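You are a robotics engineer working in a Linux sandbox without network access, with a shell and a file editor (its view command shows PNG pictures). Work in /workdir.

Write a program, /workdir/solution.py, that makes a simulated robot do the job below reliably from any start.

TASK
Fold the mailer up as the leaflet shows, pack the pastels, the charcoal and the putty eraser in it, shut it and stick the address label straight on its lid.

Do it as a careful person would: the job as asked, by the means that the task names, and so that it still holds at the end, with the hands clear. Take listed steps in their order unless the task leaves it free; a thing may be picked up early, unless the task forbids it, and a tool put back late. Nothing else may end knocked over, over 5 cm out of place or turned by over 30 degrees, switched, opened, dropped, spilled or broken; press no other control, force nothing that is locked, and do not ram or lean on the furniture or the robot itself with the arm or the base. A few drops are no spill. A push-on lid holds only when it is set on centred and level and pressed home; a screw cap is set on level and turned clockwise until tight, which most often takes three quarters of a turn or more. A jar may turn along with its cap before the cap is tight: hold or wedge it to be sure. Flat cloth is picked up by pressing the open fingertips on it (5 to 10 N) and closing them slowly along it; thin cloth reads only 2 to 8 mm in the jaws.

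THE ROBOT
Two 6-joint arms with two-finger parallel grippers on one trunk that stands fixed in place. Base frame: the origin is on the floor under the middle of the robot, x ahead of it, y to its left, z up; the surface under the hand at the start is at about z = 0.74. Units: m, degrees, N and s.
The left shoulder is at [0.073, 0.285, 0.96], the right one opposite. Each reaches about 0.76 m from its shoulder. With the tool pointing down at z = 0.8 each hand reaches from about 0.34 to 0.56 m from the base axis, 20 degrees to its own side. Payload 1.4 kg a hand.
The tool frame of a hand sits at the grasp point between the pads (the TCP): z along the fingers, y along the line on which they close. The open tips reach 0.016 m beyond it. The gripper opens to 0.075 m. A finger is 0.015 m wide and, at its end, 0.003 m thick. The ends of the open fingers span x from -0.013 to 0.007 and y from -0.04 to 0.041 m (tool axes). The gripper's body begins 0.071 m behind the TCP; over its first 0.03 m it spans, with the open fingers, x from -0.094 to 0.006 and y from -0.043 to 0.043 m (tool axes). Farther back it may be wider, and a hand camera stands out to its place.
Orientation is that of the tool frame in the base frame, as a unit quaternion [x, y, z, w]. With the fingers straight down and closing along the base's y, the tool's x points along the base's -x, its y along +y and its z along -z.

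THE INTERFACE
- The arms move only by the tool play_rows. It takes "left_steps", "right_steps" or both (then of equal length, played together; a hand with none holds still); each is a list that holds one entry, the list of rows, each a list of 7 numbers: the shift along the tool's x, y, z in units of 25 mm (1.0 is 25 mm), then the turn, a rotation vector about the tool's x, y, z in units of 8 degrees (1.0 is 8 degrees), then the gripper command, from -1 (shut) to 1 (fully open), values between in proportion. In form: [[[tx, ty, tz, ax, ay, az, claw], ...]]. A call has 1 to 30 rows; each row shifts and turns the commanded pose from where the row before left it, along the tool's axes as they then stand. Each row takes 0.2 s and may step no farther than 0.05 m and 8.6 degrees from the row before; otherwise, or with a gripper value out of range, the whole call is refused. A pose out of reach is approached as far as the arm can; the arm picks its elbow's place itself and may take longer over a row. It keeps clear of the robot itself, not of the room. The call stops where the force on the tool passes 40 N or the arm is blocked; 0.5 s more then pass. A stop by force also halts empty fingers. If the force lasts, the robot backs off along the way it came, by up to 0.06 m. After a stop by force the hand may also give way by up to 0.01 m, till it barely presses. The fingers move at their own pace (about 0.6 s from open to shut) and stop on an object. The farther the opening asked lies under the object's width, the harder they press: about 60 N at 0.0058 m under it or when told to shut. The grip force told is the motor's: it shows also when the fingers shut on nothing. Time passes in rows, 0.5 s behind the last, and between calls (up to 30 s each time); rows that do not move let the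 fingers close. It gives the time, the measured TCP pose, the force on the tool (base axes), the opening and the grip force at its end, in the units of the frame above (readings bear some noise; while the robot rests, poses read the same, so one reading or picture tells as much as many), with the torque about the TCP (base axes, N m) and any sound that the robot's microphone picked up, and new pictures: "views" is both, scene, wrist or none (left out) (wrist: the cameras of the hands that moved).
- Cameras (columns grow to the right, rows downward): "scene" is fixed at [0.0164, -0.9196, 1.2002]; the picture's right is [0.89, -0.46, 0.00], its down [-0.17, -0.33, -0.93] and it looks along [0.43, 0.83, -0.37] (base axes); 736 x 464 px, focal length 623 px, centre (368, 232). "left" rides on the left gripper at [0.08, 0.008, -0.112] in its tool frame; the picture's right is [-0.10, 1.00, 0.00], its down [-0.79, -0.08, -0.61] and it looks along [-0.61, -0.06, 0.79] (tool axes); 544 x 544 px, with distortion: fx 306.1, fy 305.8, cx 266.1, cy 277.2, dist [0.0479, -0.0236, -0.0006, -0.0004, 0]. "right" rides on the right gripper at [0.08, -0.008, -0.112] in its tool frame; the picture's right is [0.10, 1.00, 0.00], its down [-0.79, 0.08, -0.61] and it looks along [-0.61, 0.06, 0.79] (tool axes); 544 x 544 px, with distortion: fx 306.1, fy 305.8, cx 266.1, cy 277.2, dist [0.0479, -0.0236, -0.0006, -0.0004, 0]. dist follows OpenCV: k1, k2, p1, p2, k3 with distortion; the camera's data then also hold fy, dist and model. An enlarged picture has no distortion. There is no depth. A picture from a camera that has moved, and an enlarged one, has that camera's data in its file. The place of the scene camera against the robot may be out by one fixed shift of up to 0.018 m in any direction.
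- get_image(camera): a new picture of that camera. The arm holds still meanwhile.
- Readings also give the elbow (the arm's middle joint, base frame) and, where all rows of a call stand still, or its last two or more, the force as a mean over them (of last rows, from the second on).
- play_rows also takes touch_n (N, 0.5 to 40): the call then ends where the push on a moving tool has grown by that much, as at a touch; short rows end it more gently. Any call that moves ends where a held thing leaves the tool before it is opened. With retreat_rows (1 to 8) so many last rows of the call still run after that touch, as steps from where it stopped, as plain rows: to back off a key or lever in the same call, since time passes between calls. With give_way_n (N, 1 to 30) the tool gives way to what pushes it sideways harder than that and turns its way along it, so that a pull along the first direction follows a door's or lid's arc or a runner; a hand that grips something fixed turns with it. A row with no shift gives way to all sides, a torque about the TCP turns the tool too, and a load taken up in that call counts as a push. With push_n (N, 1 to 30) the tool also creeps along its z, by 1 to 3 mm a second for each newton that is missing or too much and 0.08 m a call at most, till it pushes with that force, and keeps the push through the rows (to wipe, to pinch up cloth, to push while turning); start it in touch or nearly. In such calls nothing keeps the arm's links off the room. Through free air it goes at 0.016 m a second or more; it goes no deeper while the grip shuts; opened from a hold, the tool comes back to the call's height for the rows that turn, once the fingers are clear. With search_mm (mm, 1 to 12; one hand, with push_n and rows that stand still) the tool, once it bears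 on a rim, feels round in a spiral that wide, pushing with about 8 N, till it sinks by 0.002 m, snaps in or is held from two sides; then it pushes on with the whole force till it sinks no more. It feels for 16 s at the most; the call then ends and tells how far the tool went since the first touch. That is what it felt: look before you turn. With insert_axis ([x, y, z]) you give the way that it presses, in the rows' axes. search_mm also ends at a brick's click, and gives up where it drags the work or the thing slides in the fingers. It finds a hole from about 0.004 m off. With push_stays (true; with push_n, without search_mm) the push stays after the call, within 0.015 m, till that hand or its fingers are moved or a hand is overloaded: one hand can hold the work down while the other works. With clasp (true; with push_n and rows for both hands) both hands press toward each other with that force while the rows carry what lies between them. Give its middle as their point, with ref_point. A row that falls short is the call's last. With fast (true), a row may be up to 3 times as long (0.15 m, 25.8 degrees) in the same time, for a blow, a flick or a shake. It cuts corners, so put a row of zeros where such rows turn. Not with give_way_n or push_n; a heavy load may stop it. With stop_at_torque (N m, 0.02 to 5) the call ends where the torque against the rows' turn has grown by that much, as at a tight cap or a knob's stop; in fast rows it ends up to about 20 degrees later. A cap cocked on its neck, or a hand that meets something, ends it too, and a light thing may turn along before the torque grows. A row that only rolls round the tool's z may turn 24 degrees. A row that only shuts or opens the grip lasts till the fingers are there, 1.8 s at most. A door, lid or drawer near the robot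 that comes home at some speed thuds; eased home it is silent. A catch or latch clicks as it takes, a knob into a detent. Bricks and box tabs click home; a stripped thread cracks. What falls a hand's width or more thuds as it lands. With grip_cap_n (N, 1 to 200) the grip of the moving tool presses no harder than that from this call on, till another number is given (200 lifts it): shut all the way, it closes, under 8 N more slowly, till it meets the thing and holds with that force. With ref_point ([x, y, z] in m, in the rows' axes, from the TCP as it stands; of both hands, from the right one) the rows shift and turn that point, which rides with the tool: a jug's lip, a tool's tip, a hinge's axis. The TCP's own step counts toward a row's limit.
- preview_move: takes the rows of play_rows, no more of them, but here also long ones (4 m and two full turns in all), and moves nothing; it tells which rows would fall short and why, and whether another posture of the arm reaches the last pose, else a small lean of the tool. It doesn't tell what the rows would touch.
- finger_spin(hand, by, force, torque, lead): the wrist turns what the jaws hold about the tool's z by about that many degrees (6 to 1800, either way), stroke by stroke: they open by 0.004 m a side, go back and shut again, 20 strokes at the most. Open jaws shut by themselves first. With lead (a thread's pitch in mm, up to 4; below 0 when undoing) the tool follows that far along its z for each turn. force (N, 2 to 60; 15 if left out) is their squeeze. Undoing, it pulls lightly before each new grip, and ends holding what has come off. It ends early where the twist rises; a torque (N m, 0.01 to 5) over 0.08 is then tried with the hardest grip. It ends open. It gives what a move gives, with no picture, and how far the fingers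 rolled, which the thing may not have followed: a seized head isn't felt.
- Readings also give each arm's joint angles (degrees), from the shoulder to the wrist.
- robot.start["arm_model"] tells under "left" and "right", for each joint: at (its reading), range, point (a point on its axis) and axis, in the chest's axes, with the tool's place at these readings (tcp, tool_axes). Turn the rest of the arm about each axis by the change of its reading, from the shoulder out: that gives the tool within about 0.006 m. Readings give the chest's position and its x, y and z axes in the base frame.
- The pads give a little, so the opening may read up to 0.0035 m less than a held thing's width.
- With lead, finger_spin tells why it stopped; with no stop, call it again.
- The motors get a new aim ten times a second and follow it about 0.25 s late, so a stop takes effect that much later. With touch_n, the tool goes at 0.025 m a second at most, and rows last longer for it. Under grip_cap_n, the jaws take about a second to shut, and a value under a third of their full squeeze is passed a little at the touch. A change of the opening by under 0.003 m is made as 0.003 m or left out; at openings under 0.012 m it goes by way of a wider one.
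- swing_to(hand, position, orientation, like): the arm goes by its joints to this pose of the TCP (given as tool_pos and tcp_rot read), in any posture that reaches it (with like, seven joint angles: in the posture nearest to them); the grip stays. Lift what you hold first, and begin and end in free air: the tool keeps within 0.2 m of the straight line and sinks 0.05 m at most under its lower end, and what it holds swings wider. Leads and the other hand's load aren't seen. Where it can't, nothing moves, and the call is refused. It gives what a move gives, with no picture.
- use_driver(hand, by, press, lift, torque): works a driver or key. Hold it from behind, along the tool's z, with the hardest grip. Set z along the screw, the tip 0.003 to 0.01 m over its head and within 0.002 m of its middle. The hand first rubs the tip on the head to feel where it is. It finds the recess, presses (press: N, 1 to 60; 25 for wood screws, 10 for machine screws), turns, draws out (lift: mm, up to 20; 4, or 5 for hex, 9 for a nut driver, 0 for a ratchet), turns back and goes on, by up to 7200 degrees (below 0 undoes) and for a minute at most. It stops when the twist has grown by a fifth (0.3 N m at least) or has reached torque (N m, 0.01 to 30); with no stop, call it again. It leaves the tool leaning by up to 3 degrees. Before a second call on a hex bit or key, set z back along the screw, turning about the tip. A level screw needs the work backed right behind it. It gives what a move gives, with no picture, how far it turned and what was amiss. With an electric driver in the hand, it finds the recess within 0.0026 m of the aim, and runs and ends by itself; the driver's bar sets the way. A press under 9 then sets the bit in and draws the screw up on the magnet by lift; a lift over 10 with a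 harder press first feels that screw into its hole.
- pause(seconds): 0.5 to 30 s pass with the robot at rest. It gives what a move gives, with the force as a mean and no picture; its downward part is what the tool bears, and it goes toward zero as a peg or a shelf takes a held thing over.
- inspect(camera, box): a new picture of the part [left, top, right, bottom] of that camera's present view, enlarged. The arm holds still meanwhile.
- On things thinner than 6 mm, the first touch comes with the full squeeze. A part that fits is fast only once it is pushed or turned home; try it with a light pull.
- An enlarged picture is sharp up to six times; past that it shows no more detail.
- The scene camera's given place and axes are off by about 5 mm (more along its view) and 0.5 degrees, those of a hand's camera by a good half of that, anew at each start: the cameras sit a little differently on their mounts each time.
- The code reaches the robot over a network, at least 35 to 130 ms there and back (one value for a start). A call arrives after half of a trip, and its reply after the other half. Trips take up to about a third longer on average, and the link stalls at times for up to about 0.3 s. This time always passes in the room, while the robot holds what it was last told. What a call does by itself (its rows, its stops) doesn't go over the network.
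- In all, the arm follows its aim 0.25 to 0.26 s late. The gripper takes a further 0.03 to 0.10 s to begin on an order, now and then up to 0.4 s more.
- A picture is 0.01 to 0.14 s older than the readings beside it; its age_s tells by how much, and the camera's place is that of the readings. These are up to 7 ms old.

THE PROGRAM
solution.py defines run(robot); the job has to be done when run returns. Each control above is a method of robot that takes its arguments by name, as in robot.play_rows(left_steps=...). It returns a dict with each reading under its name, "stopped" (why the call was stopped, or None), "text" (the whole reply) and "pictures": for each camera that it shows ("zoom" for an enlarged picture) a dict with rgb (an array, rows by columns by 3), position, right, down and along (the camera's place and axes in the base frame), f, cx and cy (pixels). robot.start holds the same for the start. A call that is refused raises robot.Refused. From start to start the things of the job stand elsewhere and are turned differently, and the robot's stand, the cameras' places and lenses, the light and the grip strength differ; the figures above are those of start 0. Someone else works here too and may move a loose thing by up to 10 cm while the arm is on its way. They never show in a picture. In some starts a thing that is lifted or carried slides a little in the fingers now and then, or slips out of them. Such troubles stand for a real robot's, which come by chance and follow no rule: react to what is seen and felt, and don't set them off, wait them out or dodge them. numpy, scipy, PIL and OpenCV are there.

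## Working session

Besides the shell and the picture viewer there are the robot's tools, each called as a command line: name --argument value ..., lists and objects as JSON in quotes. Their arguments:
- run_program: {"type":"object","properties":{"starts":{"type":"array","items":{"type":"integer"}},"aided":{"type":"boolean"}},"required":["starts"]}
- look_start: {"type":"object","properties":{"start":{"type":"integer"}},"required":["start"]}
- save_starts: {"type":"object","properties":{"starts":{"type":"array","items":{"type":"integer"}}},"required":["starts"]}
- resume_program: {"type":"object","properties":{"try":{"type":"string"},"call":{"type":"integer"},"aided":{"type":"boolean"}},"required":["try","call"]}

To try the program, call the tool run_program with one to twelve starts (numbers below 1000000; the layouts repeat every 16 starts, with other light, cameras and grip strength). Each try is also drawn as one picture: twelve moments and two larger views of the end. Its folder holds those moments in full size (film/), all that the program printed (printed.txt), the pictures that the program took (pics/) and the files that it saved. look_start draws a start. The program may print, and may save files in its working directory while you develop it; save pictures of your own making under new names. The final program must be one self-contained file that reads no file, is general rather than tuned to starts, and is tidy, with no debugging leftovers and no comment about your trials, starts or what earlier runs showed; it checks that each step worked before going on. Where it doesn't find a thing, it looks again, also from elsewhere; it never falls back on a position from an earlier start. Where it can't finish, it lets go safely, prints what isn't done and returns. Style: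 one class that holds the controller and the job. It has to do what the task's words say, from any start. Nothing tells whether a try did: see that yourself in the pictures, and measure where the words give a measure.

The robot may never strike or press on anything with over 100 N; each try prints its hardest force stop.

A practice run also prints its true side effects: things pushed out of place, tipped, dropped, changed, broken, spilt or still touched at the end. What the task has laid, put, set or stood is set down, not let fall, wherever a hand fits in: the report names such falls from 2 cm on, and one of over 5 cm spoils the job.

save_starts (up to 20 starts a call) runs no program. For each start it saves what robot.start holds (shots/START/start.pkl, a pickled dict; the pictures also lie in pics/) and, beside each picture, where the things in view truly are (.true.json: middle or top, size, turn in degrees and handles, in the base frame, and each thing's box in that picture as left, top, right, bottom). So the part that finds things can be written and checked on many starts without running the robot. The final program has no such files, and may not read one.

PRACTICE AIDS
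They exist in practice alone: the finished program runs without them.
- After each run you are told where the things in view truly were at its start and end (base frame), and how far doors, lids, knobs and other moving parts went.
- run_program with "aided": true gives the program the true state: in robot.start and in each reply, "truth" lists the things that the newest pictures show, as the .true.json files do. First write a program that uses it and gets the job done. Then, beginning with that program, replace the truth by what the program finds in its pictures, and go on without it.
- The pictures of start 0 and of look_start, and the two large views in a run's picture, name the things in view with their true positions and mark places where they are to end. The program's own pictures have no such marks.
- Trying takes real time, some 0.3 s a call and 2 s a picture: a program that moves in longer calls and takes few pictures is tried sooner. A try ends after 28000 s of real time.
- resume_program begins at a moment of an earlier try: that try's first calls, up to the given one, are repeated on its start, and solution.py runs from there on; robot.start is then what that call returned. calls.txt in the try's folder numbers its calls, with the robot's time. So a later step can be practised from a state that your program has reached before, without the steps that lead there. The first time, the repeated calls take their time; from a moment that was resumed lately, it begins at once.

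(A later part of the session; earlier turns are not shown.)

```bash
cd /workdir; cat dev/fold.py
```

```text
    # ------------------------------------------------------------ ways to handle card

    def crease(self, name, **angles):
        """A crease's frame (mm) in the mailer's: x along it, y toward its flap when flat, z to the inner side."""
        panel = PANELS[name]
        frame = panel_poses({**self.angles, **angles})[panel.parent] @ pose(
            panel.pivot, np.column_stack([panel.axis, np.cross(UP, panel.axis), UP]))
        return pose(frame[:3, 3] / MM, frame[:3, :3])

    def hover(self, h, point, R, height=110, **options):
        self.glide({h: self.at((point[0], point[1], height), R)}, **options)

    def hold(self, h, point, R, force=22, height=110):
        """Pins the mailer to the table with the shut fingertips."""
        self.hover(h, point, R, height, jaws=0)
        self.move({h: self.at((*point, 10), R)}, rest=1)
        self.move({h: [self.at((*point, 2), R), self.pressing(h, (*point, 3), R, (0, 0, -force))]}, speed=0.04)
        self.pin = np.array([*point, 3.0])
        self.note(h, 'hold')

    def lift_off(self, *hands, height=110):
        """Takes the load off the hands, then lifts them straight up."""
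        rests = {h: self.hand(h) for h in hands}
        self.move({h: [shifted(T, (0, 0, 5 * MM)), shifted(T, (0, 0, TABLE + height * MM - apply(T, POINT)[2]))]
                   for h, T in rests.items()})

    def toward_pin(self, point, force, most=0.6):
        """The force, with its level part turned toward the finger that holds the mailer so that this won't spin."""
        level, way = force * (1, 1, 0), unit((self.pin - point) * (1, 1, 0))
        side = np.cross(UP, level)
        return force + side * np.clip(way @ side / max(way @ level, 1e-6), -most, most)

    def drag(self, goal):
        """Slides the flat blank to `goal` under a fingertip of each hand."""
        spots = {h: np.array([SIDE[h] * 130, -20, 3.0]) for h in HANDS}
        R = {h: ry(SIDE[h] * 10) @ rx(5) @ down(-90) for h in HANDS}
        self.glide({h: self.at(spots[h] + (0, 0, 100), R[h]) for h in HANDS}, jaws=0)
        self.move({h: self.at(spots[h] + (0, 0, 7), R[h]) for h in HANDS}, rest=1)
        self.move({h: self.pressing(h, spots[h], R[h], (0, 0, -9)) for h in HANDS}, speed=0.04)
        start, paths, touch = self.mailer, {h: [] for h in HANDS}, {h: self.tip(h) * MM for h in HANDS}
        for u in np.linspace(0, 1, 6):
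            self.mailer = blend(start, goal, u)
            for h in HANDS:
                way = (apply(goal, spots[h] * MM) - apply(start, spots[h] * MM)) @ self.mailer[:3, :3]
                pull = 6 * way / max(np.linalg.norm(way), 10 * MM)
                paths[h].append(self.pressing(h, spots[h], R[h], pull + (0, 0, -9)))
        self.move(paths, speed=0.08, rest=1)
        for _ in range(5):
            miss = {h: (apply(goal, touch[h]) - apply(self.hand(h), POINT)) * (1, 1, 0) for h in HANDS}
            if max(map(np.linalg.norm, miss.values())) < 3 * MM:
                break
            self.move({h: shifted(self.goal[h], miss[h]) for h in HANDS}, speed=0.05)
        self.lift_off(*HANDS)

    def pry(self, h, name, along, edge, upright, rise, press=28):
        """Lifts a flat flap with one hand: a fingertip pins the card at the crease, the other squeezes the flap's
        cut edge, and the hand rolls about the first."""
        C, gap = self.crease(name), min(edge + 6, 74)
        axis, out = C[:3, 0], C[:3, 1]
        side = np.sign(upright[:, 1] @ out)
        corner = -0.007 * np.sign(upright[2, 0]) * (abs(upright[2, 0]) > 0.1)
        outer, R = np.array([corner, side * gap / 2 * MM, TIP]), turn(axis, -2.4) @ upright
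        middle, foot = outer * (1, 0, 1), apply(C, (along, edge + 2.5, -1.5))
        self.glide({h: self.at(foot + 100 * UP, rx(15) @ R, outer)}, jaws=gap)
        for bias in (1.2, 0.9, 1.5, 1.2, 0.6):
            self.move({h: self.at(foot + 30 * UP, R, outer)}, jaws=gap, rest=2)
            self.locate(h)
            over = self.at(foot + 7 * UP, R, outer)
            self.move({h: over}, rest=1)
            self.settle(h, over, local=outer)
            spot = apply(inv(self.mailer) @ self.goal[h], middle) / MM * (1, 1, 0) + 1.5 * UP
            self.move({h: [self.at(spot, R, middle)] + [self.pressing(h, spot, R, -press * UP, middle, moment * axis)
                                                        for moment in (0.3, bias)]}, speed=0.03, rest=1)
            self.note(h, 'down', outer)
            self.jaws(h, gap - 20, grip_cap_n=9, rest=6)
            inner = np.array([corner, -side * self.gap(h) / 2, TIP])
            pin = self.tip(h, inner) * (1, 1, 0) + 3 * UP
            self.note(h, 'pinned', inner)
            if self.gap(h) > (edge - 6) * MM:
                for angles, squeeze in (((0, 2, 4, 8), 9), (np.linspace(8, rise, 7), 13)):
                    self.turning({h: [self.pressing(h, pin, turn(axis, angle) @ R, -press * UP, inner,
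                                                    crease_moment(name, angle) * axis) for angle in angles]},
                                 [{name: angle} for angle in angles], speed=0.06, rest=1, grip_cap_n=squeeze)
                self.note(h, 'pried', inner)
            if self.gap(h) > (edge - 8) * MM:
                self.dwell(h, 'held', 8)
                self.angles[name] = 15
                return
            self.angles[name] = 0
            self.withdraw(h, opening=gap, by=25)
        raise Unfinished(f"the {name} flap can't be lifted")

    def hook(self, h, name, along, edge, upright, end, depth=12):
        """Hooks the shut fingers behind the edge of a flap that stands a little up, and pulls it up to `end`."""
        C, begin = self.crease(name), self.angles[name]
        axis, out = C[:3, 0], C[:3, 1]

        def behind(angle, off=0.0):
            roll = turn(axis, np.interp(angle, (begin, 40, 100), (0, 3, 55)))
            point = apply(C @ pose(R=rx(angle)), (along, edge, -1.5)) + roll @ ((3.5 + off) * out - depth * UP)
            return point + UP * max(0, 3 - point[2]), roll @ upright

        point, R = behind(begin, 2)
        self.hover(h, point, R, height=70, jaws=0)
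        self.move({h: self.at(point + 35 * UP, R)}, rest=2)
        self.locate(h, **{name: (0, 40)})
        begin = self.angles[name]
        point, R = behind(begin, 2)
        self.move({h: self.at(point + 20 * UP, R)}, rest=1)
        self.settle(h, self.at(point + 20 * UP, R))
        self.move({h: self.at(point, R)}, speed=0.05, rest=1)
        self.note(h, 'behind')
        angles, path = np.linspace(begin, end, 11), []
        for angle in angles:
            point, R = behind(angle)
            pull = max(crease_moment(name, angle, begin) / (edge * MM), 2)
            force = C[:3, :3] @ rx(angle) @ (0, -pull * np.interp(angle, (70, 100), (1, 2)), pull)
            path.append(self.pressing(h, point, R, self.toward_pin(point, force, np.interp(angle, (70, 100), (0.6, 0)))))
        self.turning({h: path}, [{name: angle} for angle in angles], speed=0.06)
        self.note(h, 'hooked')
        return np.linalg.norm(apply(self.goal[h], POINT) - apply(self.hand(h), POINT)) > 20 * MM

    def turning(self, paths, states, **options):
        """Moves the hands while the creases pass through these states."""
        self.move(paths, **options)
        self.angles.update(states[-1])

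    def withdraw(self, *hands, opening, by):
        """Unloads the hands, opens them and draws them back along their fingers."""
        poses = {h: self.hand(h) for h in hands}
        self.move({h: T @ pose((0, 0, -2 * MM)) for h, T in poses.items()}, jaws=opening, grip_cap_n=200, rest=2)
        self.move({h: T @ pose((0, 0, -by * MM)) for h, T in poses.items()})

    def fold(self, h, name, along, edge, upright, end, leans=(0, 20)):
        """Gets under a flap that stands a little up and carries it round to the angle `end`."""
        C = self.crease(name)
        out = C[:3, 1]
        self.hover(h, apply(C, (along, edge + 10, 0)), turn(C[:3, 0], -leans[0]) @ upright, jaws=0, rest=2)
        self.locate(h, **{name: (0, 60)})
        begin = self.angles[name]
        depth = min(15.0, edge * np.sin(np.radians(begin)) - 2)
        path, angles = [], np.linspace(begin, end, int((end - begin) / 9) + 2)
        for angle in angles:
            flap = C @ pose(R=rx(angle))
            R = turn(C[:3, 0], -np.interp(angle, (begin, 70), leans)) @ upright
            slant = np.radians(max(80 - angle, 0))
            point = apply(flap, (along, edge - depth * np.cos(slant), -3.5 - depth * np.sin(slant)))
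            force = flap[:3, :3] @ (0, -2, crease_moment(name, angle, begin) / ((edge - depth / 2) * MM))
            path.append(self.pressing(h, point, R, self.toward_pin(point, force)))
            if angle == begin:
                self.move({h: [self.at(point + 13 * out + 15 * UP, R), self.at(point + 11 * out, R)]})
        self.turning({h: path}, [{name: angle} for angle in angles], speed=0.08)
        self.dwell(h, 'folded')
        back = [apply(C @ pose(R=rx(angle)), (along, reach, -3.5)) for angle, reach in
                ((end - 20, edge - depth + 3), (end - 45, edge), (end - 65, edge + 25))]
        self.turning({h: [self.at(point, R) for point in back]},
                     [{name: angle} for angle in (end - 20, end - 45, 0.6 * end)], speed=0.1)
        self.note(h, 'let go')

    def dwell(self, h, tag, seconds=20):
        self.take(self.robot.pause(seconds=seconds))
        self.note(h, tag)

    def held(self, grip, **angles):
        """The hand's pose in the mailer's frame (mm) when it has `grip` and the creases stand at `angles`."""
        T = panel_poses({**self.angles, **angles})[grip.panel] @ grip.pose
        return T[:3, 3] / MM, T[:3, :3]

    def pinch(self, grips, opening=45, **angles):
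        """Comes down along flaps and takes each by its faces, which sets their creases to `angles`."""
        places = {h: (self.held(grip)[0], *self.held(grip, **angles)) for h, grip in grips.items()}
        self.glide({h: self.at(now - 100 * R[:, 2], R) for h, (now, _, R) in places.items()}, jaws=opening)
        self.move({h: self.at(now, R) for h, (now, _, R) in places.items()}, rest=1)
        self.turning({h: [self.at(point, R)] for h, (_, point, R) in places.items()}, [angles], jaws=0, speed=0.04, rest=3)
        for h in grips:
            self.note(h, 'pinched')

    def against(self, name, angle, spot, R, off=0.0):
        """Where the shut fingertips are when they lie against a flap's outer face at `spot` of the flat blank."""
        P = panel_poses({**self.angles, name: angle})[name]
        ribs = RIBS @ R.T @ P[:3, :3] + np.array([*spot, 0]) * MM
        over = inside(PANELS[name].shape, ribs[:, :2])
        return apply(P, (spot[0] * MM, spot[1] * MM, -ribs[over, 2].max() - off * MM)) / MM, P[:3, 2]

    def push_round(self, h, name, spot, turned, end, way_in):
        """Pushes a flap that stands in the air round its crease and holds it there till the fold has set."""
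        rest, C = self.angles.get(name, 0), self.crease(name)
        radius = np.linalg.norm(np.cross(np.array([*spot, 1.5]) * MM - PANELS[name].pivot, PANELS[name].axis))
        start = self.against(name, rest, spot, turned(rest), off=15)[0]
        self.glide({h: self.at(start + way_in, turned(rest))}, jaws=0)
        self.move({h: self.at(start, turned(rest))}, rest=1)
        self.note(h, 'behind')
        angles, path = np.linspace(rest, end, int((end - rest) / 10) + 2), []
        for angle in angles:
            point, normal = self.against(name, angle, spot, turned(angle))
            path.append(self.pressing(h, point, turned(angle), normal * crease_moment(name, angle, rest) / radius))
        self.turning({h: path}, [{name: angle} for angle in angles], speed=0.08)
        for _ in range(3):
            miss = (point - self.tip(h)) @ normal
            self.note(h, 'miss %.0f' % miss)
            if miss < 2:
                break
            self.move({h: shifted(self.goal[h], self.mailer[:3, :3] @ normal * min(1.5 * miss, 12) * MM)}, speed=0.05)
        self.dwell(h, 'bent')
        angles = np.linspace(end, 0.6 * end - 15, 6)[1:]
        self.turning({h: [self.at(self.against(name, angle, spot, turned(angle))[0], turned(angle)) for angle in angles]},
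                     [{name: max(angle, 0.6 * end)} for angle in angles])
        self.move({h: self.goal[h] @ pose((0, 0, -50 * MM))})
        self.note(h, 'let go')

    def clamp(self, h, lean=25, press=18):
        """Holds the mailer by its front wall and presses it to the table."""
        s = SIDE[h]
        grip = grip_on("front", (s * 45, -105), (-s * np.tan(np.radians(lean)), 1), (s, 0))
        self.pinch({h: grip}, front=89)
        self.mailer = self.home
        self.move({h: self.at(*self.held(grip))}, speed=0.06, rest=1)
        self.move({h: self.pressing(h, *self.held(grip), -press * UP)}, speed=0.04)
        self.attach(h)
        self.pin = self.held(grip)[0]
        self.note(h, 'clamped')

    def unclamp(self, h, park=True):
        self.carrier = None
        self.withdraw(h, opening=40, by=60)
        if park:
            self.park(h)

    def leave(self, h, height=150):
        self.lift_off(h, height=height)
        self.park(h)

    # ------------------------------------------------------------ the steps

    def lift_front(self, h):
        s = SIDE[h]
        self.pry(h, "front", -s * 40, 70.3, ry(s * 25) @ down(90 - 90 * s), 41)
        self.withdraw(h, opening=75, by=25)
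        self.glide({h: self.at((s * 60, -90, 130), down(90 - 90 * s))})
        self.park(h)

    def back_wall(self, h):
        """One hand pulls the wall upright by its ear; the other then takes the lid by a wing and bends the wall over."""
        g, s = OTHER[h], SIDE[h]
        self.pry(h, "back", s * 108, 67.6, down(90 - 90 * s), 38)
        self.withdraw(h, opening=75, by=45)
        self.hook(h, "back", s * 116, 67, ry(s * 25) @ down(90 - 90 * s), 104)
        self.unclamp(g)
        self.angles["back"] = begin = 98
        self.note(h, 'alone')
        self.pinch({g: LID_GRIP[g]}, 75)
        self.move({g: self.propping(g, begin, 0, 50, 12), h: self.hand(h) @ pose((0, 0, -3 * MM))}, speed=0.05)
        self.move({h: self.goal[h] @ pose((0, 0, -40 * MM))})
        self.leave(h, 170)
        self.note(g, 'has it')
        states = np.linspace((begin, 0), (140, -34), 6)[1:]
        self.turning({g: [self.propping(g, a, b, 0.55 * a, 14) for a, b in states]},
                     [{"back": a, "lid": b} for a, b in states], speed=0.06)
        self.dwell(g, 'bent')
        states = np.linspace((140, -34), (92, -24), 6)[1:]
        self.turning({g: [self.propping(g, a, b, 82, 12) for a, b in states]},
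                     [{"back": a, "lid": b} for a, b in states], speed=0.06, rest=2)
        self.note(g, 'propped')

    def propping(self, h, back, lid, rest, weight):
        """The pose in which a hand that pinches the lid holds the back wall at an angle and presses it to the table."""
        point, R = self.held(LID_GRIP[h], back=back, lid=lid)
        wall, hinge = crease_moment("back", back, rest), crease_moment("lid", lid)
        arm = rx(back) @ (0, 0.0711, 0)
        force = np.array([0, (-weight * arm[1] - wall + hinge) / arm[2], -weight])
        moment = np.array([hinge, 0, 0]) - np.cross(point * MM - arm - (point[0] * MM, 0.059, 0), force)
        return self.pressing(h, point, R, force, moment=moment)

    def true_up(self, h, **doubt):
        """Looks at the back wall, which the other hand holds, and has that hand set it upright."""
        g = OTHER[h]
        for _ in range(4):
            self.side_view(h, back=(50, 115), lid=(-40, 30), **doubt)
            miss = self.angles["back"] - 88.5
            if abs(miss) < 2.5:
                break
            self.move({g: shifted(self.goal[g], self.mailer[:3, 1] * np.clip(miss, -12, 12) * MM)}, speed=0.04)

    def front_wall(self, h):
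        g, s = OTHER[h], SIDE[h]
        self.hold(g, (-s * 42, 24), rx(5) @ ry(-s * 38) @ down(90 + 90 * s), height=110)
        self.fold(h, "front", -s * 32, 70.3, ry(s * 30) @ down(90 - 90 * s), 156)
        self.leave(h, 130)
        self.leave(g, 130)

    def side_view(self, h, **doubt):
        self.glide({h: self.facing((SIDE[h] * 260, -110, 270), (SIDE[h] * 90, 0, 35))}, rest=2)
        return self.locate(h, **doubt)

    def front_ear(self, h):
        s, name = SIDE[h], "fear" + h[0].upper()
        self.side_view(h, **{name: (-50, 110)})
        self.push_round(h, name, (s * 135, -85), lambda angle: rx(np.interp(angle, (0, 120), (10, 0)))
                        @ ry(s * 35) @ down(-90 + 35 * s), 143, (s * 40, 0, 60))
        self.lift_off(h, height=120)
        self.side_view(h, **{name: (-50, 110)})
        self.park(h)

    def back_ear(self, h, look):
        s, name = SIDE[h], "bear" + h[0].upper()

        def turned(angle):
            swing, out, forward = (np.interp(angle, (-15, 25, 70, 120), k)
                                   for k in ((-20, -5, 30, 55), (52, 56, 45, 45), (-8, 18, 32, 24)))
            return rx(forward) @ ry(s * out) @ down(-90 + s * swing)

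        look(h, **{name: (-50, 110)})
        self.push_round(h, name, (s * 134, 97), turned, 140, (s * 45, -5, 15))
        self.lift_off(h, height=120)
        look(h, **{name: (-50, 110)})
        self.park(h)

    def free_lid(self, h):
        self.carrier = None
        T, out = self.hand(h), self.mailer[:3, 0] * SIDE[h]
        self.move({h: T}, jaws=75, rest=3)
        upright = self.at(*self.held(LID_GRIP[h], back=88, lid=-8))
        self.move({h: [shifted(blend(T, pose(T[:3, 3], upright[:3, :3]), u), (out * 95 + 35 * UP) * MM * u) for u in (0.5, 1)]})
        self.note(h, 'freed')
        self.park(h)

    def side_wall(self, h):
        """Pries the inner wall's end up, rolls the side over the ears and pinches it home."""
        s, tag = SIDE[h], h[0].upper()
        names, y, upright = [part + tag for part in ("outer", "top", "inner")], -8, rx(20) @ down(-90)
        self.pry(h, names[2], -s * y, 68, upright, 42)
        self.withdraw(h, opening=75, by=30)
        self.hover(h, (s * 235, y), upright, height=100, jaws=0, rest=2)
        self.locate(h, **{names[2]: (0, 40)})
        start = self.at((s * ROLL[0, 0], y, ROLL[0, 1] + 3), upright)
        self.move({h: shifted(start, 30 * MM * UP)}, grip_cap_n=200)
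        self.move({h: start}, speed=0.06, rest=1)
        self.settle(h, start, within=1.5 * MM, tries=2)
        self.note(h, 'behind')
        path = [self.pressing(h, (s * x, y, z + 2), ry(s * lean) @ upright, np.array([s * push, 0, lift]), (0, s * gap / 2 * MM, TIP))
                for x, z, lean, gap, push, lift in ROLL[1:]]
        states = [dict(zip(names, k)) for k in ((0, 0, 16), (0, 6, 21), (0, 14, 28), (7, 20, 30), (24, 18, 25), (43, 18, 25), (61, 19, 25), (71, 22, 28),
                                                (75, 41, 35), (82, 55, 43), (76, 64, 60), (84, 71, 72), (89, 89, 70))]
        self.turning({h: path}, states, jaws=list(ROLL[1:, 3]), speed=0.04, rest=3)
        self.note(h, 'forked')
        self.turning({h: [self.at((s * 95, y, 15), upright)]}, [dict(zip(names, (90, 70, 110)))], jaws=0, rest=5)
        self.note(h, 'squeezed')
        self.jaws(h, 0, grip_cap_n=14, rest=2)
        self.turning({h: [self.pressing(h, (s * 95, y, 12), upright, -force * UP) for force in (10, 18)]},
                     [dict(zip(names, (90, 80, 100)))] * 2, speed=0.03, rest=1)
        self.note(h, 'slid')
        self.withdraw(h, opening=30, by=90)

    def press_side(self, h):
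        s, names = SIDE[h], [part + h[0].upper() for part in ("outer", "top", "inner")]
        R = rx(8) @ down(90 - 90 * s)
        self.glide({h: self.at((s * 95, 0, 100), R)}, jaws=0)
        self.move({h: self.at((s * 95, 0, 81), R)}, rest=1)
        self.turning({h: [self.pressing(h, (s * 94, 0, 74), R, -force * UP) for force in (5, 28)]},
                     [dict(zip(names, (90, 88, 92)))] * 2, speed=0.03, rest=1)
        self.note(h, 'pressed')
        self.lift_off(h, height=130)
        self.side_view(h)
        self.park(h)
```

```bash
cd /workdir; cat dev/geo.py
```

```text
from types import SimpleNamespace

import cv2
import numpy as np
from scipy.spatial.transform import Rotation

HANDS = ("left", "right")
OTHER = {"left": "right", "right": "left"}
SIDE = {"left": -1, "right": 1}
TABLE = 0.74
CARD = 0.003
TIP = 0.016
MM = 0.001


# ---------------------------------------------------------------- geometry

def turn(axis, degrees):
    return cv2.Rodrigues(np.array(axis, float) * np.radians(degrees))[0]


def rx(degrees):
    return turn((1, 0, 0), degrees)


def ry(degrees):
    return turn((0, 1, 0), degrees)


def rz(degrees):
    return turn((0, 0, 1), degrees)


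def pose(p=(0, 0, 0), R=np.eye(3)):
    T = np.eye(4)
    T[:3, :3], T[:3, 3] = R, p
    return T


def inv(T):
    return pose(-T[:3, :3].T @ T[:3, 3], T[:3, :3].T)


def apply(T, points):
    return np.asarray(points, float) @ T[:3, :3].T + T[:3, 3]


def twist(v):
    return pose(v[:3], cv2.Rodrigues(np.array(v[3:6], float))[0])


def untwist(T):
    return np.r_[T[:3, 3], Rotation.from_matrix(T[:3, :3]).as_rotvec()]


def unit(v):
    v = np.asarray(v, float)
    return v / (np.linalg.norm(v, axis=-1, keepdims=True) + 1e-12)


def flat_pose(x, y, yaw, z=TABLE):
    return pose((x, y, z), rz(yaw))


def yaw_of(T):
    return np.degrees(np.arctan2(T[1, 0], T[0, 0]))


def down(camera):
    """Tool orientation with the fingers straight down and the camera's side toward that azimuth."""
    return rz(camera) @ np.diag([1.0, -1.0, -1.0])


def aim(along, camera):
    z = unit(along)
    x = unit(np.asarray(camera, float) - z * (z @ camera))
    return np.column_stack([x, np.cross(z, x), z])


def hand_at(point, R, local=(0, 0, TIP)):
    """Tool pose that puts the tool's point `local` on `point`."""
    return pose(np.asarray(point, float) - R @ np.asarray(local, float), R)


def blend(A, B, u):
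    w = Rotation.from_matrix(A[:3, :3].T @ B[:3, :3]).as_rotvec()
    return pose(A[:3, 3] + u * (B[:3, 3] - A[:3, 3]), A[:3, :3] @ cv2.Rodrigues(w * u)[0])


def shifted(T, by):
    return pose(T[:3, 3] + by, T[:3, :3])


def inside(polygon, points):
    a, b = polygon, np.roll(polygon, -1, 0)
    x, y = points[:, :1], points[:, 1:2]
    crossing = (b[:, 0] - a[:, 0]) * (y - a[:, 1]) / (b[:, 1] - a[:, 1] + 1e-12) + a[:, 0]
    return (((a[:, 1] > y) != (b[:, 1] > y)) & (x < crossing)).sum(1) % 2 == 1


def outline(polygon, step):
    """Points along an anticlockwise polygon, with their outward normals."""
    points, normals = [], []
    for a, b in zip(polygon, np.roll(polygon, -1, 0)):
        length, along = np.linalg.norm(b - a), unit(b - a)
        n = int(round((length - 2 * MM) / step))
        for i in range(n):
            points.append(a + along * (MM + (length - 2 * MM) * (i + 0.5) / n))
            normals.append((along[1], -along[0]))
    return np.array(points), np.array(normals)


# ---------------------------------------------------------------- the mailer
# Its frame lies on the table under the middle of its floor: y toward the lid,
# x to the right as seen from the front wall. A crease angle is 0 when flat.

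def build_panels():
    def mirrored(half):
        return half + [(-x, y) for x, y in half[::-1]]

    ear = [(95, 61.5), (145.5, 61.5), (149.1, 65), (149.1, 111.6), (123.5, 125.6), (95, 127.3)]
    wing = [(87.1, 131.5), (97, 133.5), (107, 137.3), (117, 143.8), (127, 152.6), (137.8, 165.2),
            (148.2, 180.2), (148.2, 215.7), (87.1, 237)]
    inner = [(176, -56), (244, -53.2), (244, -42), (245, -41), (245, -21), (244, -20)]
    parts = {
        "base": (None, (0, 0), (1, 0), mirrored([(98.3, -59), (98.3, 59)])),
        "front": ("base", (0, -59), (-1, 0),
                  mirrored([(0, -118), (8, -121.3), (11.2, -129.3), (95, -129.3), (95, -59)])[:-1]),
        "back": ("base", (0, 59), (1, 0), mirrored([(95, 59), (95, 129), (87.3, 129), (87.3, 130.1)])),
        "lid": ("back", (0, 130.1), (1, 0), mirrored([(87.3, 130.1), (87.3, 244.3)])),
        "tuck": ("lid", (0, 244.3), (1, 0),
                 mirrored([(82.2, 244.3), (82.1, 287), (79.6, 297.2), (73.2, 304.4), (66, 307.7), (58, 308.4)])),
    }
    for side, tag in ((1, "R"), (-1, "L")):
        for name, parent, x, shape in (
                ("fear", "front", 95, [(x, -y) for x, y in ear]),
                ("bear", "back", 95, ear),
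                ("outer", "base", 98.3, [(98.3, -60.2), (169.3, -60.2), (169.3, 60.2), (98.3, 60.2)]),
                ("top", "outer" + tag, 169.3, [(169.3, -56.2), (176, -56), (176, 56), (169.3, 56.2)]),
                ("inner", "top" + tag, 176, inner + [(x, -y) for x, y in inner[::-1]]),
                ("wing", "lid", 87.1, wing)):
            parts[name + tag] = (parent, (side * x, 0), (0, -side), [(side * u, v) for u, v in shape])
    panels = {}
    for name, (parent, pivot, axis, shape) in parts.items():
        shape = np.array(shape, float) * MM
        if cv2.contourArea(shape.astype("f4"), oriented=True) < 0:
            shape = shape[::-1]
        on_crease = shape[np.abs((shape - np.array(pivot) * MM) @ (axis[1], axis[0])) < MM / 10] @ axis
        panels[name] = SimpleNamespace(parent=parent, shape=shape, axis=np.array([*axis, 0.0]),
                                       stiffness=0.058 * np.ptp(on_crease) if parent else 0,
                                       pivot=np.array([pivot[0] * MM, pivot[1] * MM, CARD / 2]))
    return panels


PANELS = build_panels()
SLOTS = [np.array([(sx * x, sy * y) for x, y in ((89, 18.7), (93.6, 18.7), (93.6, 42.9), (89, 42.9))][::-sx * sy]) * MM
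         for sx in (1, -1) for sy in (1, -1)]


def panel_poses(angles):
    poses = {"base": np.eye(4)}
    for name, panel in PANELS.items():
        if panel.parent:
            R = turn(panel.axis, angles.get(name, 0.0))
            poses[name] = poses[panel.parent] @ pose(panel.pivot - R @ panel.pivot, R)
    return poses


def crease_moment(name, angle, rest=0.0):
    """What it takes (N m) to bend a crease from where it rests to this angle."""
    give = angle - rest
    return PANELS[name].stiffness * np.sign(give) * min(abs(give), max(20, abs(angle) / 2))


def grip_on(panel, point, along, camera):
    """A pinch on a panel's faces: the fingertips' place (mm), their way and the camera's side, on the flat blank."""
    return SimpleNamespace(panel=panel, pose=pose((point[0] * MM, point[1] * MM, CARD / 2),
                                                  aim((*along, 0), (*camera, 0))))


def blank_edges():
    """Points on the rim of the flat blank and of its slots, with tangents and outward directions."""
    points, normals = [], []
    for panel in PANELS.values():
        p, n = outline(panel.shape, 5 * MM)
        free = ~np.any([inside(other.shape, p + n * d * MM) for other in PANELS.values() for d in (0.5, 5)], 0)
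        points.append(p[free])
        normals.append(n[free])
    for slot in SLOTS:
        p, n = outline(slot, 2.5 * MM)
        points.append(p)
        normals.append(n)
    p, n = np.vstack(points), np.vstack(normals)
    zero = np.zeros(len(p))
    return np.c_[p, zero + CARD], np.c_[-n[:, 1], n[:, 0], zero], np.c_[n, zero]


BLANK = blank_edges()


# ---------------------------------------------------------------- the hand

MOUNTS = {hand: pose((0.0795, 0.0072 * s, -0.1125), Rotation.from_matrix(np.transpose(
    [(-0.098 * s, 0.995, 0), (-0.787, -0.0775 * s, -0.612), (-0.609, -0.06 * s, 0.791)])).as_matrix())
    for hand, s in (("left", 1), ("right", -1))}
FINGER_HULLS = [np.array(hull) * MM for hull in (
    [(7, 0, 16), (7, 2, 16), (-7.5, 0, 16), (7, 6, -13), (-35, 0, -25), (7, 0, -30)],
    [(7, 6, -13), (7, 0, -13), (-35, 0, -25), (7, 26, -62), (7, 27, -82), (7, 0, -82), (-92, 0, -62), (-92, 25, -72)])]
PALM_HULL = np.array([(x, y, z) for x in (7, -70) for y in (-47, 47) for z in (-74, -125)]) * MM
WRIST_HULLS = [np.array([(x, y, z) for x in xs for y in (-w, w) for z in zs]) * MM
               for xs, w, zs in (((-80, -10), 35, (-125, -205)), ((-10, 104), 20, (-107, -139)))]
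BALL = unit([(x, y, z) for x in (-1, 0, 1) for y in (-1, 0, 1) for z in (-1, 0, 1)]) * 50 * MM


def hand_hulls(gap):
    return [(hull + (0, gap / 2, 0)) * (1, s, 1) for hull in FINGER_HULLS for s in (1, -1)] + [PALM_HULL]


def finger_ribs():
    """Points along the edges of the shut fingers' lower half."""
    ribs = [[(7, 2, 16), (7, 6, -13), (7, 16, -42)], [(-7.5, 2, 16), (-20, 5, -13), (-48, 12, -42)],
            [(-7.5, 0, 16), (-27, 0, -13), (-52, 0, -42)]]
    points = np.vstack([np.linspace(a, b, 20) for rib in ribs for a, b in zip(rib, rib[1:])])
    return np.vstack([points, points * (1, -1, 1)]) * MM - (0, 0, TIP)


RIBS = finger_ribs()


def finger_edges(gap):
    """Points on the fingers' outline as the hand's camera sees it, with tangents and outward directions."""
    runs = [((7, 2.15, 8), (7, 4.95, -8), (0, 1, 0), 6), ((7, 8.15, -20), (7, 20.6, -50), (0, 1, 0), 6),
            ((4.3, 0.9, 15.5), (4.3, 1.1, 15.5), (0, 0, 1), 3)]
    if gap > 0.05:
        runs.append(((-12.9, 0, 8), (-35.2, 0, -25), (-1, 0, 0), 6))
    rows = [np.array([(a + u * np.subtract(b, a)) * MM + (0, gap / 2, 0), unit(np.subtract(b, a)), out]) * (1, s, 1)
            for s in (1, -1) for a, b, out, n in runs for u in np.linspace(0, 1, n)]
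    return tuple(np.transpose(rows, (1, 0, 2)))


# ---------------------------------------------------------------- pictures

def make_view(picture):
    """A picture without distortion and colour cast, with the channels that the finders use."""
    K = np.array([[picture["f"], 0, picture["cx"]], [0, picture.get("fy", picture["f"]), picture["cy"]], [0, 0, 1.0]])
    rgb = np.array(picture["rgb"])
    valid = np.full(rgb.shape[:2], 255, "u1")
    if "dist" in picture:
        rgb, valid = (cv2.undistort(im, K, np.array(picture["dist"], float)) for im in (rgb, valid))
    valid = cv2.erode((valid > 250).astype("u1"), np.ones((5, 5), "u1"), borderValue=0)
    soft = cv2.GaussianBlur(rgb.astype("f4"), (0, 0), 1.5).reshape(-1, 3)
    pale = soft[(np.ptp(soft, axis=1) < 0.3 * soft.max(1)) & (soft.max(1) > 25)]
    pale = pale[pale[:, 1] >= np.median(pale[:, 1])] if len(pale) > 100 else np.ones((1, 3))
    colour = (rgb / np.median(pale / pale[:, 1:2], 0)).astype("f4")
    chroma = colour[..., 1:].mean(2) - colour[..., 0]
    teal = cv2.GaussianBlur(chroma, (0, 0), 1) / (cv2.GaussianBlur(colour[..., 1], (0, 0), 1) + 12)
    axes = Rotation.from_matrix(np.column_stack([picture[k] for k in ("right", "down", "along")]))
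    return SimpleNamespace(K=K, colour=colour, chroma=chroma, teal=teal, grey=colour.mean(2), valid=valid,
                           T=pose(picture["position"], axes.as_matrix()))


def project(view, points):
    return points[:, :2] / np.maximum(points[:, 2:], 1e-3) * view.K[[0, 1], [0, 1]] + view.K[:2, 2]


def sample(image, pixels):
    pixels = np.asarray(pixels, "f4")
    if not len(pixels):
        return np.zeros(pixels.shape[:-1] + image.shape[2:], "f4")
    u, v = (pixels[..., i].reshape(len(pixels), -1) for i in (0, 1))
    return cv2.remap(image.astype("f4"), u, v, cv2.INTER_LINEAR).reshape(pixels.shape[:-1] + image.shape[2:])


def hide(view, hulls, margin):
    """Marks what these convex bodies (camera frame) cover as not to be used."""
    mask = np.zeros_like(view.valid)
    for hull in hulls:
        hull = hull[hull[:, 2] > 0.015]
        if len(hull) > 2:
            cv2.fillConvexPoly(mask, cv2.convexHull(project(view, hull).astype("i4")), 1)
    view.valid = view.valid & (1 - cv2.dilate(mask, np.ones((2 * margin + 1,) * 2, "u1")))


def edge_pixels(view, T, edges):
    """Pixels of 3-D edge points (T: their frame in the camera's) and the outward normals there."""
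    points, tangents, outward = edges
    pixels = project(view, apply(T, points))
    along = project(view, apply(T, points + MM * tangents)) - pixels
    normals = unit(np.c_[along[:, 1], -along[:, 0]])
    side = ((project(view, apply(T, points + MM * outward)) - pixels) * normals).sum(1)
    return pixels, normals * np.where(side < 0, -1, 1)[:, None]


def find_steps(image, pixels, normals, reach, sign):
    """Offset along each normal to the best rise (sign 1), fall (-1) or either (0), and its strength."""
    k = np.arange(-reach - 2, reach + 2.01, 0.5)
    line = pixels[:, None] + k[None, :, None] * normals[:, None]
    across = np.c_[-normals[:, 1], normals[:, 0]][:, None]
    profile = sum(sample(image, line + o * across) for o in (-1.2, 0, 1.2)) / 3
    kernel = np.array([[-1, -2, -2.5, -1.7, 0, 1.7, 2.5, 2, 1]], "f4") / 7.2
    slope, k = cv2.filter2D(profile, -1, kernel)[:, 3:-3], k[3:-3]
    slope = slope * sign if sign else np.abs(slope)
    mid = slope[:, 1:-1]
    score = np.where((mid >= slope[:, :-2]) & (mid >= slope[:, 2:]), mid * np.exp(-0.5 * (k[1:-1] / reach) ** 2), 0)
    i, rows = score.argmax(1) + 1, np.arange(len(pixels))
    a, b, c = slope[rows, i - 1], slope[rows, i], slope[rows, i + 1]
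    return k[i] + np.clip(0.25 * (a - c) / (a - 2 * b + c - 1e-9), -0.25, 0.25), np.where(score.max(1) > 0, b, 0)


def solve(residual, x, prior, spread, scale, sigma=None, rounds=3):
    """Robust least squares with a Gaussian prior; returns the values, their information and the residuals."""
    for _ in range(rounds):
        r = residual(x)
        J = np.column_stack([(residual(x + d) - r) / 1e-3 for d in np.diag(spread * 1e-3)])
        w = 1 / (1 + (r / scale) ** 2) ** 2 / (sigma or 0.6 * scale) ** 2
        H = J.T @ (J * w[:, None]) + np.eye(len(x))
        x = x - spread * np.linalg.solve(H, J.T @ (w * r) + (x - prior) / spread)
    return x, H / np.outer(spread, spread), residual(x)


def table_map(view, z, xs, ys):
    """Pixels of a grid of places at height z."""
    gx, gy = np.meshgrid(xs, ys)
    points = apply(inv(view.T), np.stack([gx, gy, np.full_like(gx, z)], -1).reshape(-1, 3))
    pixels = project(view, points)
    pixels[points[:, 2] < 0.02] = -9
    return pixels.reshape(*gx.shape, 2)


def find_blank(view):
    """Rough place of the flat blank, and the share of it that the picture confirms."""
    cell = 4 * MM
    xs, ys = np.arange(-0.2, 1.0, cell), np.arange(-0.65, 0.7, cell)
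    pixels = table_map(view, TABLE + CARD, xs, ys)
    votes = (np.where(sample(view.teal, pixels) > 0.25, 1, -1) * (sample(view.valid, pixels) > 0.9)).astype("f4")
    found = []
    for yaw in range(-165, -14, 3):
        stencil = np.zeros((170, 170), "u1")
        for panel in PANELS.values():
            corners = panel.shape @ rz(yaw)[:2, :2].T / cell + 85
            cv2.fillPoly(stencil, [np.round(corners * 16).astype("i4")], 1, shift=4)
        _, best, _, (i, j) = cv2.minMaxLoc(cv2.matchTemplate(votes, stencil.astype("f4"), cv2.TM_CCORR))
        found.append((best / stencil.sum(), xs[i + 85], ys[j + 85], yaw))
    share, x, y, yaw = max(found)
    return flat_pose(x, y, yaw), share


def fit_blank(view, mailer):
    """The flat blank's pose in the camera's frame, its information, and the share of its rim that fits."""
    T0, x = inv(view.T) @ mailer, np.zeros(6)
    spread = np.array([0.02] * 3 + [0.06] * 3)
    for reach in (25, 18, 12, 8, 5, 3, 2, 2):
        T = twist(x) @ T0
        pixels, normals = edge_pixels(view, T, BLANK)
        shown = (apply(T, BLANK[0])[:, 2] > 0.03) & (sample(view.valid, pixels) > 0.99)
        offset, strength = find_steps(view.chroma, pixels, normals, reach, -1)
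        goal = pixels + (offset[:, None] + 0.3) * normals
        use = shown & (strength > 5) & (sample(view.valid, goal) > 0.99) & (sample(view.teal, goal - 3 * normals) > 0.2)
        if use.sum() < 60:
            return T, None, 0.0
        x, H, r = solve(lambda x: ((project(view, apply(twist(x) @ T0, BLANK[0][use])) - goal[use]) * normals[use]).sum(1),
                        x, np.zeros(6), spread, reach * (0.4 if reach > 4 else 0.3))
    return twist(x) @ T0, H, (np.abs(r) < 1).sum() / shown.sum()


def fit_mount(hand, views):
    """Where the camera sits on the hand, from the outline of the fingers in its pictures."""
    x, spread = np.zeros(6), np.array([1.6 * MM, 1.6 * MM, 3 * MM, 0.004, 0.004, 0.004])
    for reach in (10, 6, 3, 2):
        marks = []
        for view in views:
            edges = finger_edges(view.gap)
            pixels, normals = edge_pixels(view, inv(MOUNTS[hand] @ twist(x)), edges)
            offset, strength = find_steps(view.grey, pixels, normals, reach, 1)
            use = strength > 6
            marks.append((edges[0][use], (pixels + offset[:, None] * normals)[use], normals[use]))
        points, goal, normals = (np.vstack(part) for part in zip(*marks))
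        x = solve(lambda x: ((project(views[0], apply(inv(MOUNTS[hand] @ twist(x)), points)) - goal) * normals).sum(1),
                  x, np.zeros(6), spread, reach * 0.4)[0]
    return MOUNTS[hand] @ twist(x)


# ---------------------------------------------------------------- the arms

JOINTS = [0, 1, 3, 4, 5, 6]
# An arm's errors: joint offsets, sag per N m of weight (joints 2 to 4), shift and tilt of its foot, shift of its hand.
ERROR_MEAN = np.r_[np.zeros(6), 0, 0.3, 0.38, np.zeros(9)]
ERROR_SPREAD = np.r_[0.8, 0.8, 1.5, 2.5, 2.5, 2.5, 0.04, 0.08, 0.2, [4 * MM] * 3, [0.005] * 3, [0.7 * MM] * 3]
PLAY = np.array([0.11, 0.05, 0, 0, 0.05, 0.05])
STIFFNESS = np.array([250, 300, 300, 18, 13, 11])


def make_chain(model, chest):
    axes = unit(np.array(model["axis"])[JOINTS])
    cross = [np.cross(np.eye(3), a) for a in axes]
    return SimpleNamespace(at=np.array(model["at"])[JOINTS], limits=np.array(model["range"])[JOINTS], axes=axes,
                           points=np.array(model["point"])[JOINTS] + chest, cross=[(K, K @ K) for K in cross],
                           tool=pose(model["tcp"] + chest, Rotation.from_matrix(np.transpose(model["tool_axes"])).as_matrix()))


def forward(chain, q):
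    """The tool's pose, and a point on each joint's axis with that axis."""
    R, t, points, axes = np.eye(3), np.zeros(3), [], []
    for angle, point, axis, (K, KK) in zip(np.radians(q - chain.at), chain.points, chain.axes, chain.cross):
        points.append(R @ point + t)
        axes.append(R @ axis)
        R = R + R @ (np.sin(angle) * K + (1 - np.cos(angle)) * KK)
        t = points[-1] - R @ point
    return pose(t, R) @ chain.tool, np.array(points), np.array(axes)


def true_forward(chain, errors, q):
    T, P, A = forward(chain, q)
    masses = np.array([0.9, 0.46, 0.4, 0.7, 1.3])
    places = np.array([(P[2] + P[3]) / 2, (P[3] + P[4]) / 2, P[5], apply(T, (-0.04, 0, -0.1)), (P[1] + P[2]) / 2])
    bent = q + errors[:6]
    for j, part in ((1, slice(0, 5)), (2, slice(0, 4)), (3, slice(1, 4))):
        arm = masses[part] @ (places[part] - P[j])
        bent[j] -= errors[5 + j] * 9.81 * (A[j, 0] * arm[1] - A[j, 1] * arm[0])
    foot = pose(chain.points[0])
    return foot @ twist(errors[9:15]) @ inv(foot) @ forward(chain, bent)[0] @ pose(errors[15:18])


def any_inverse(chain, errors, goal):
    """As `inverse`, from postures that point the arm at the goal."""
    reach = goal[:3, 3] - 0.2 * goal[:3, 2] - chain.points[0]
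    swing = chain.axes[0, 2] * np.degrees(np.arctan2(reach[1], reach[0]))
    for roll in (0, -90, 90):
        q, margin = inverse(chain, errors, goal, (swing, 20, 95, 60, 90, roll))
        if margin > 0:
            break
    return q, margin


def inverse(chain, errors, goal, q):
    """Joint readings that bring the hand to `goal`, and how many degrees they stay within the joints' ends."""
    q = np.array(q, float)
    for _ in range(25):
        T = true_forward(chain, errors, q)
        miss = np.r_[goal[:3, 3] - T[:3, 3], 0.2 * cv2.Rodrigues(goal[:3, :3] @ T[:3, :3].T)[0].ravel()]
        if np.linalg.norm(miss) < 5e-5:
            return q, min((q - chain.limits[:, 0]).min(), (chain.limits[:, 1] - q).min())
        T, P, A = forward(chain, q)
        J = np.vstack([np.cross(A, T[:3, 3] - P).T, 0.2 * A.T])
        step = np.degrees(np.linalg.solve(J.T @ J + 1e-5 * np.eye(6), J.T @ miss))
        q += step * min(1, 25 / np.abs(step).max())
        q[2] = max(q[2], 1)
    return q, -99
```

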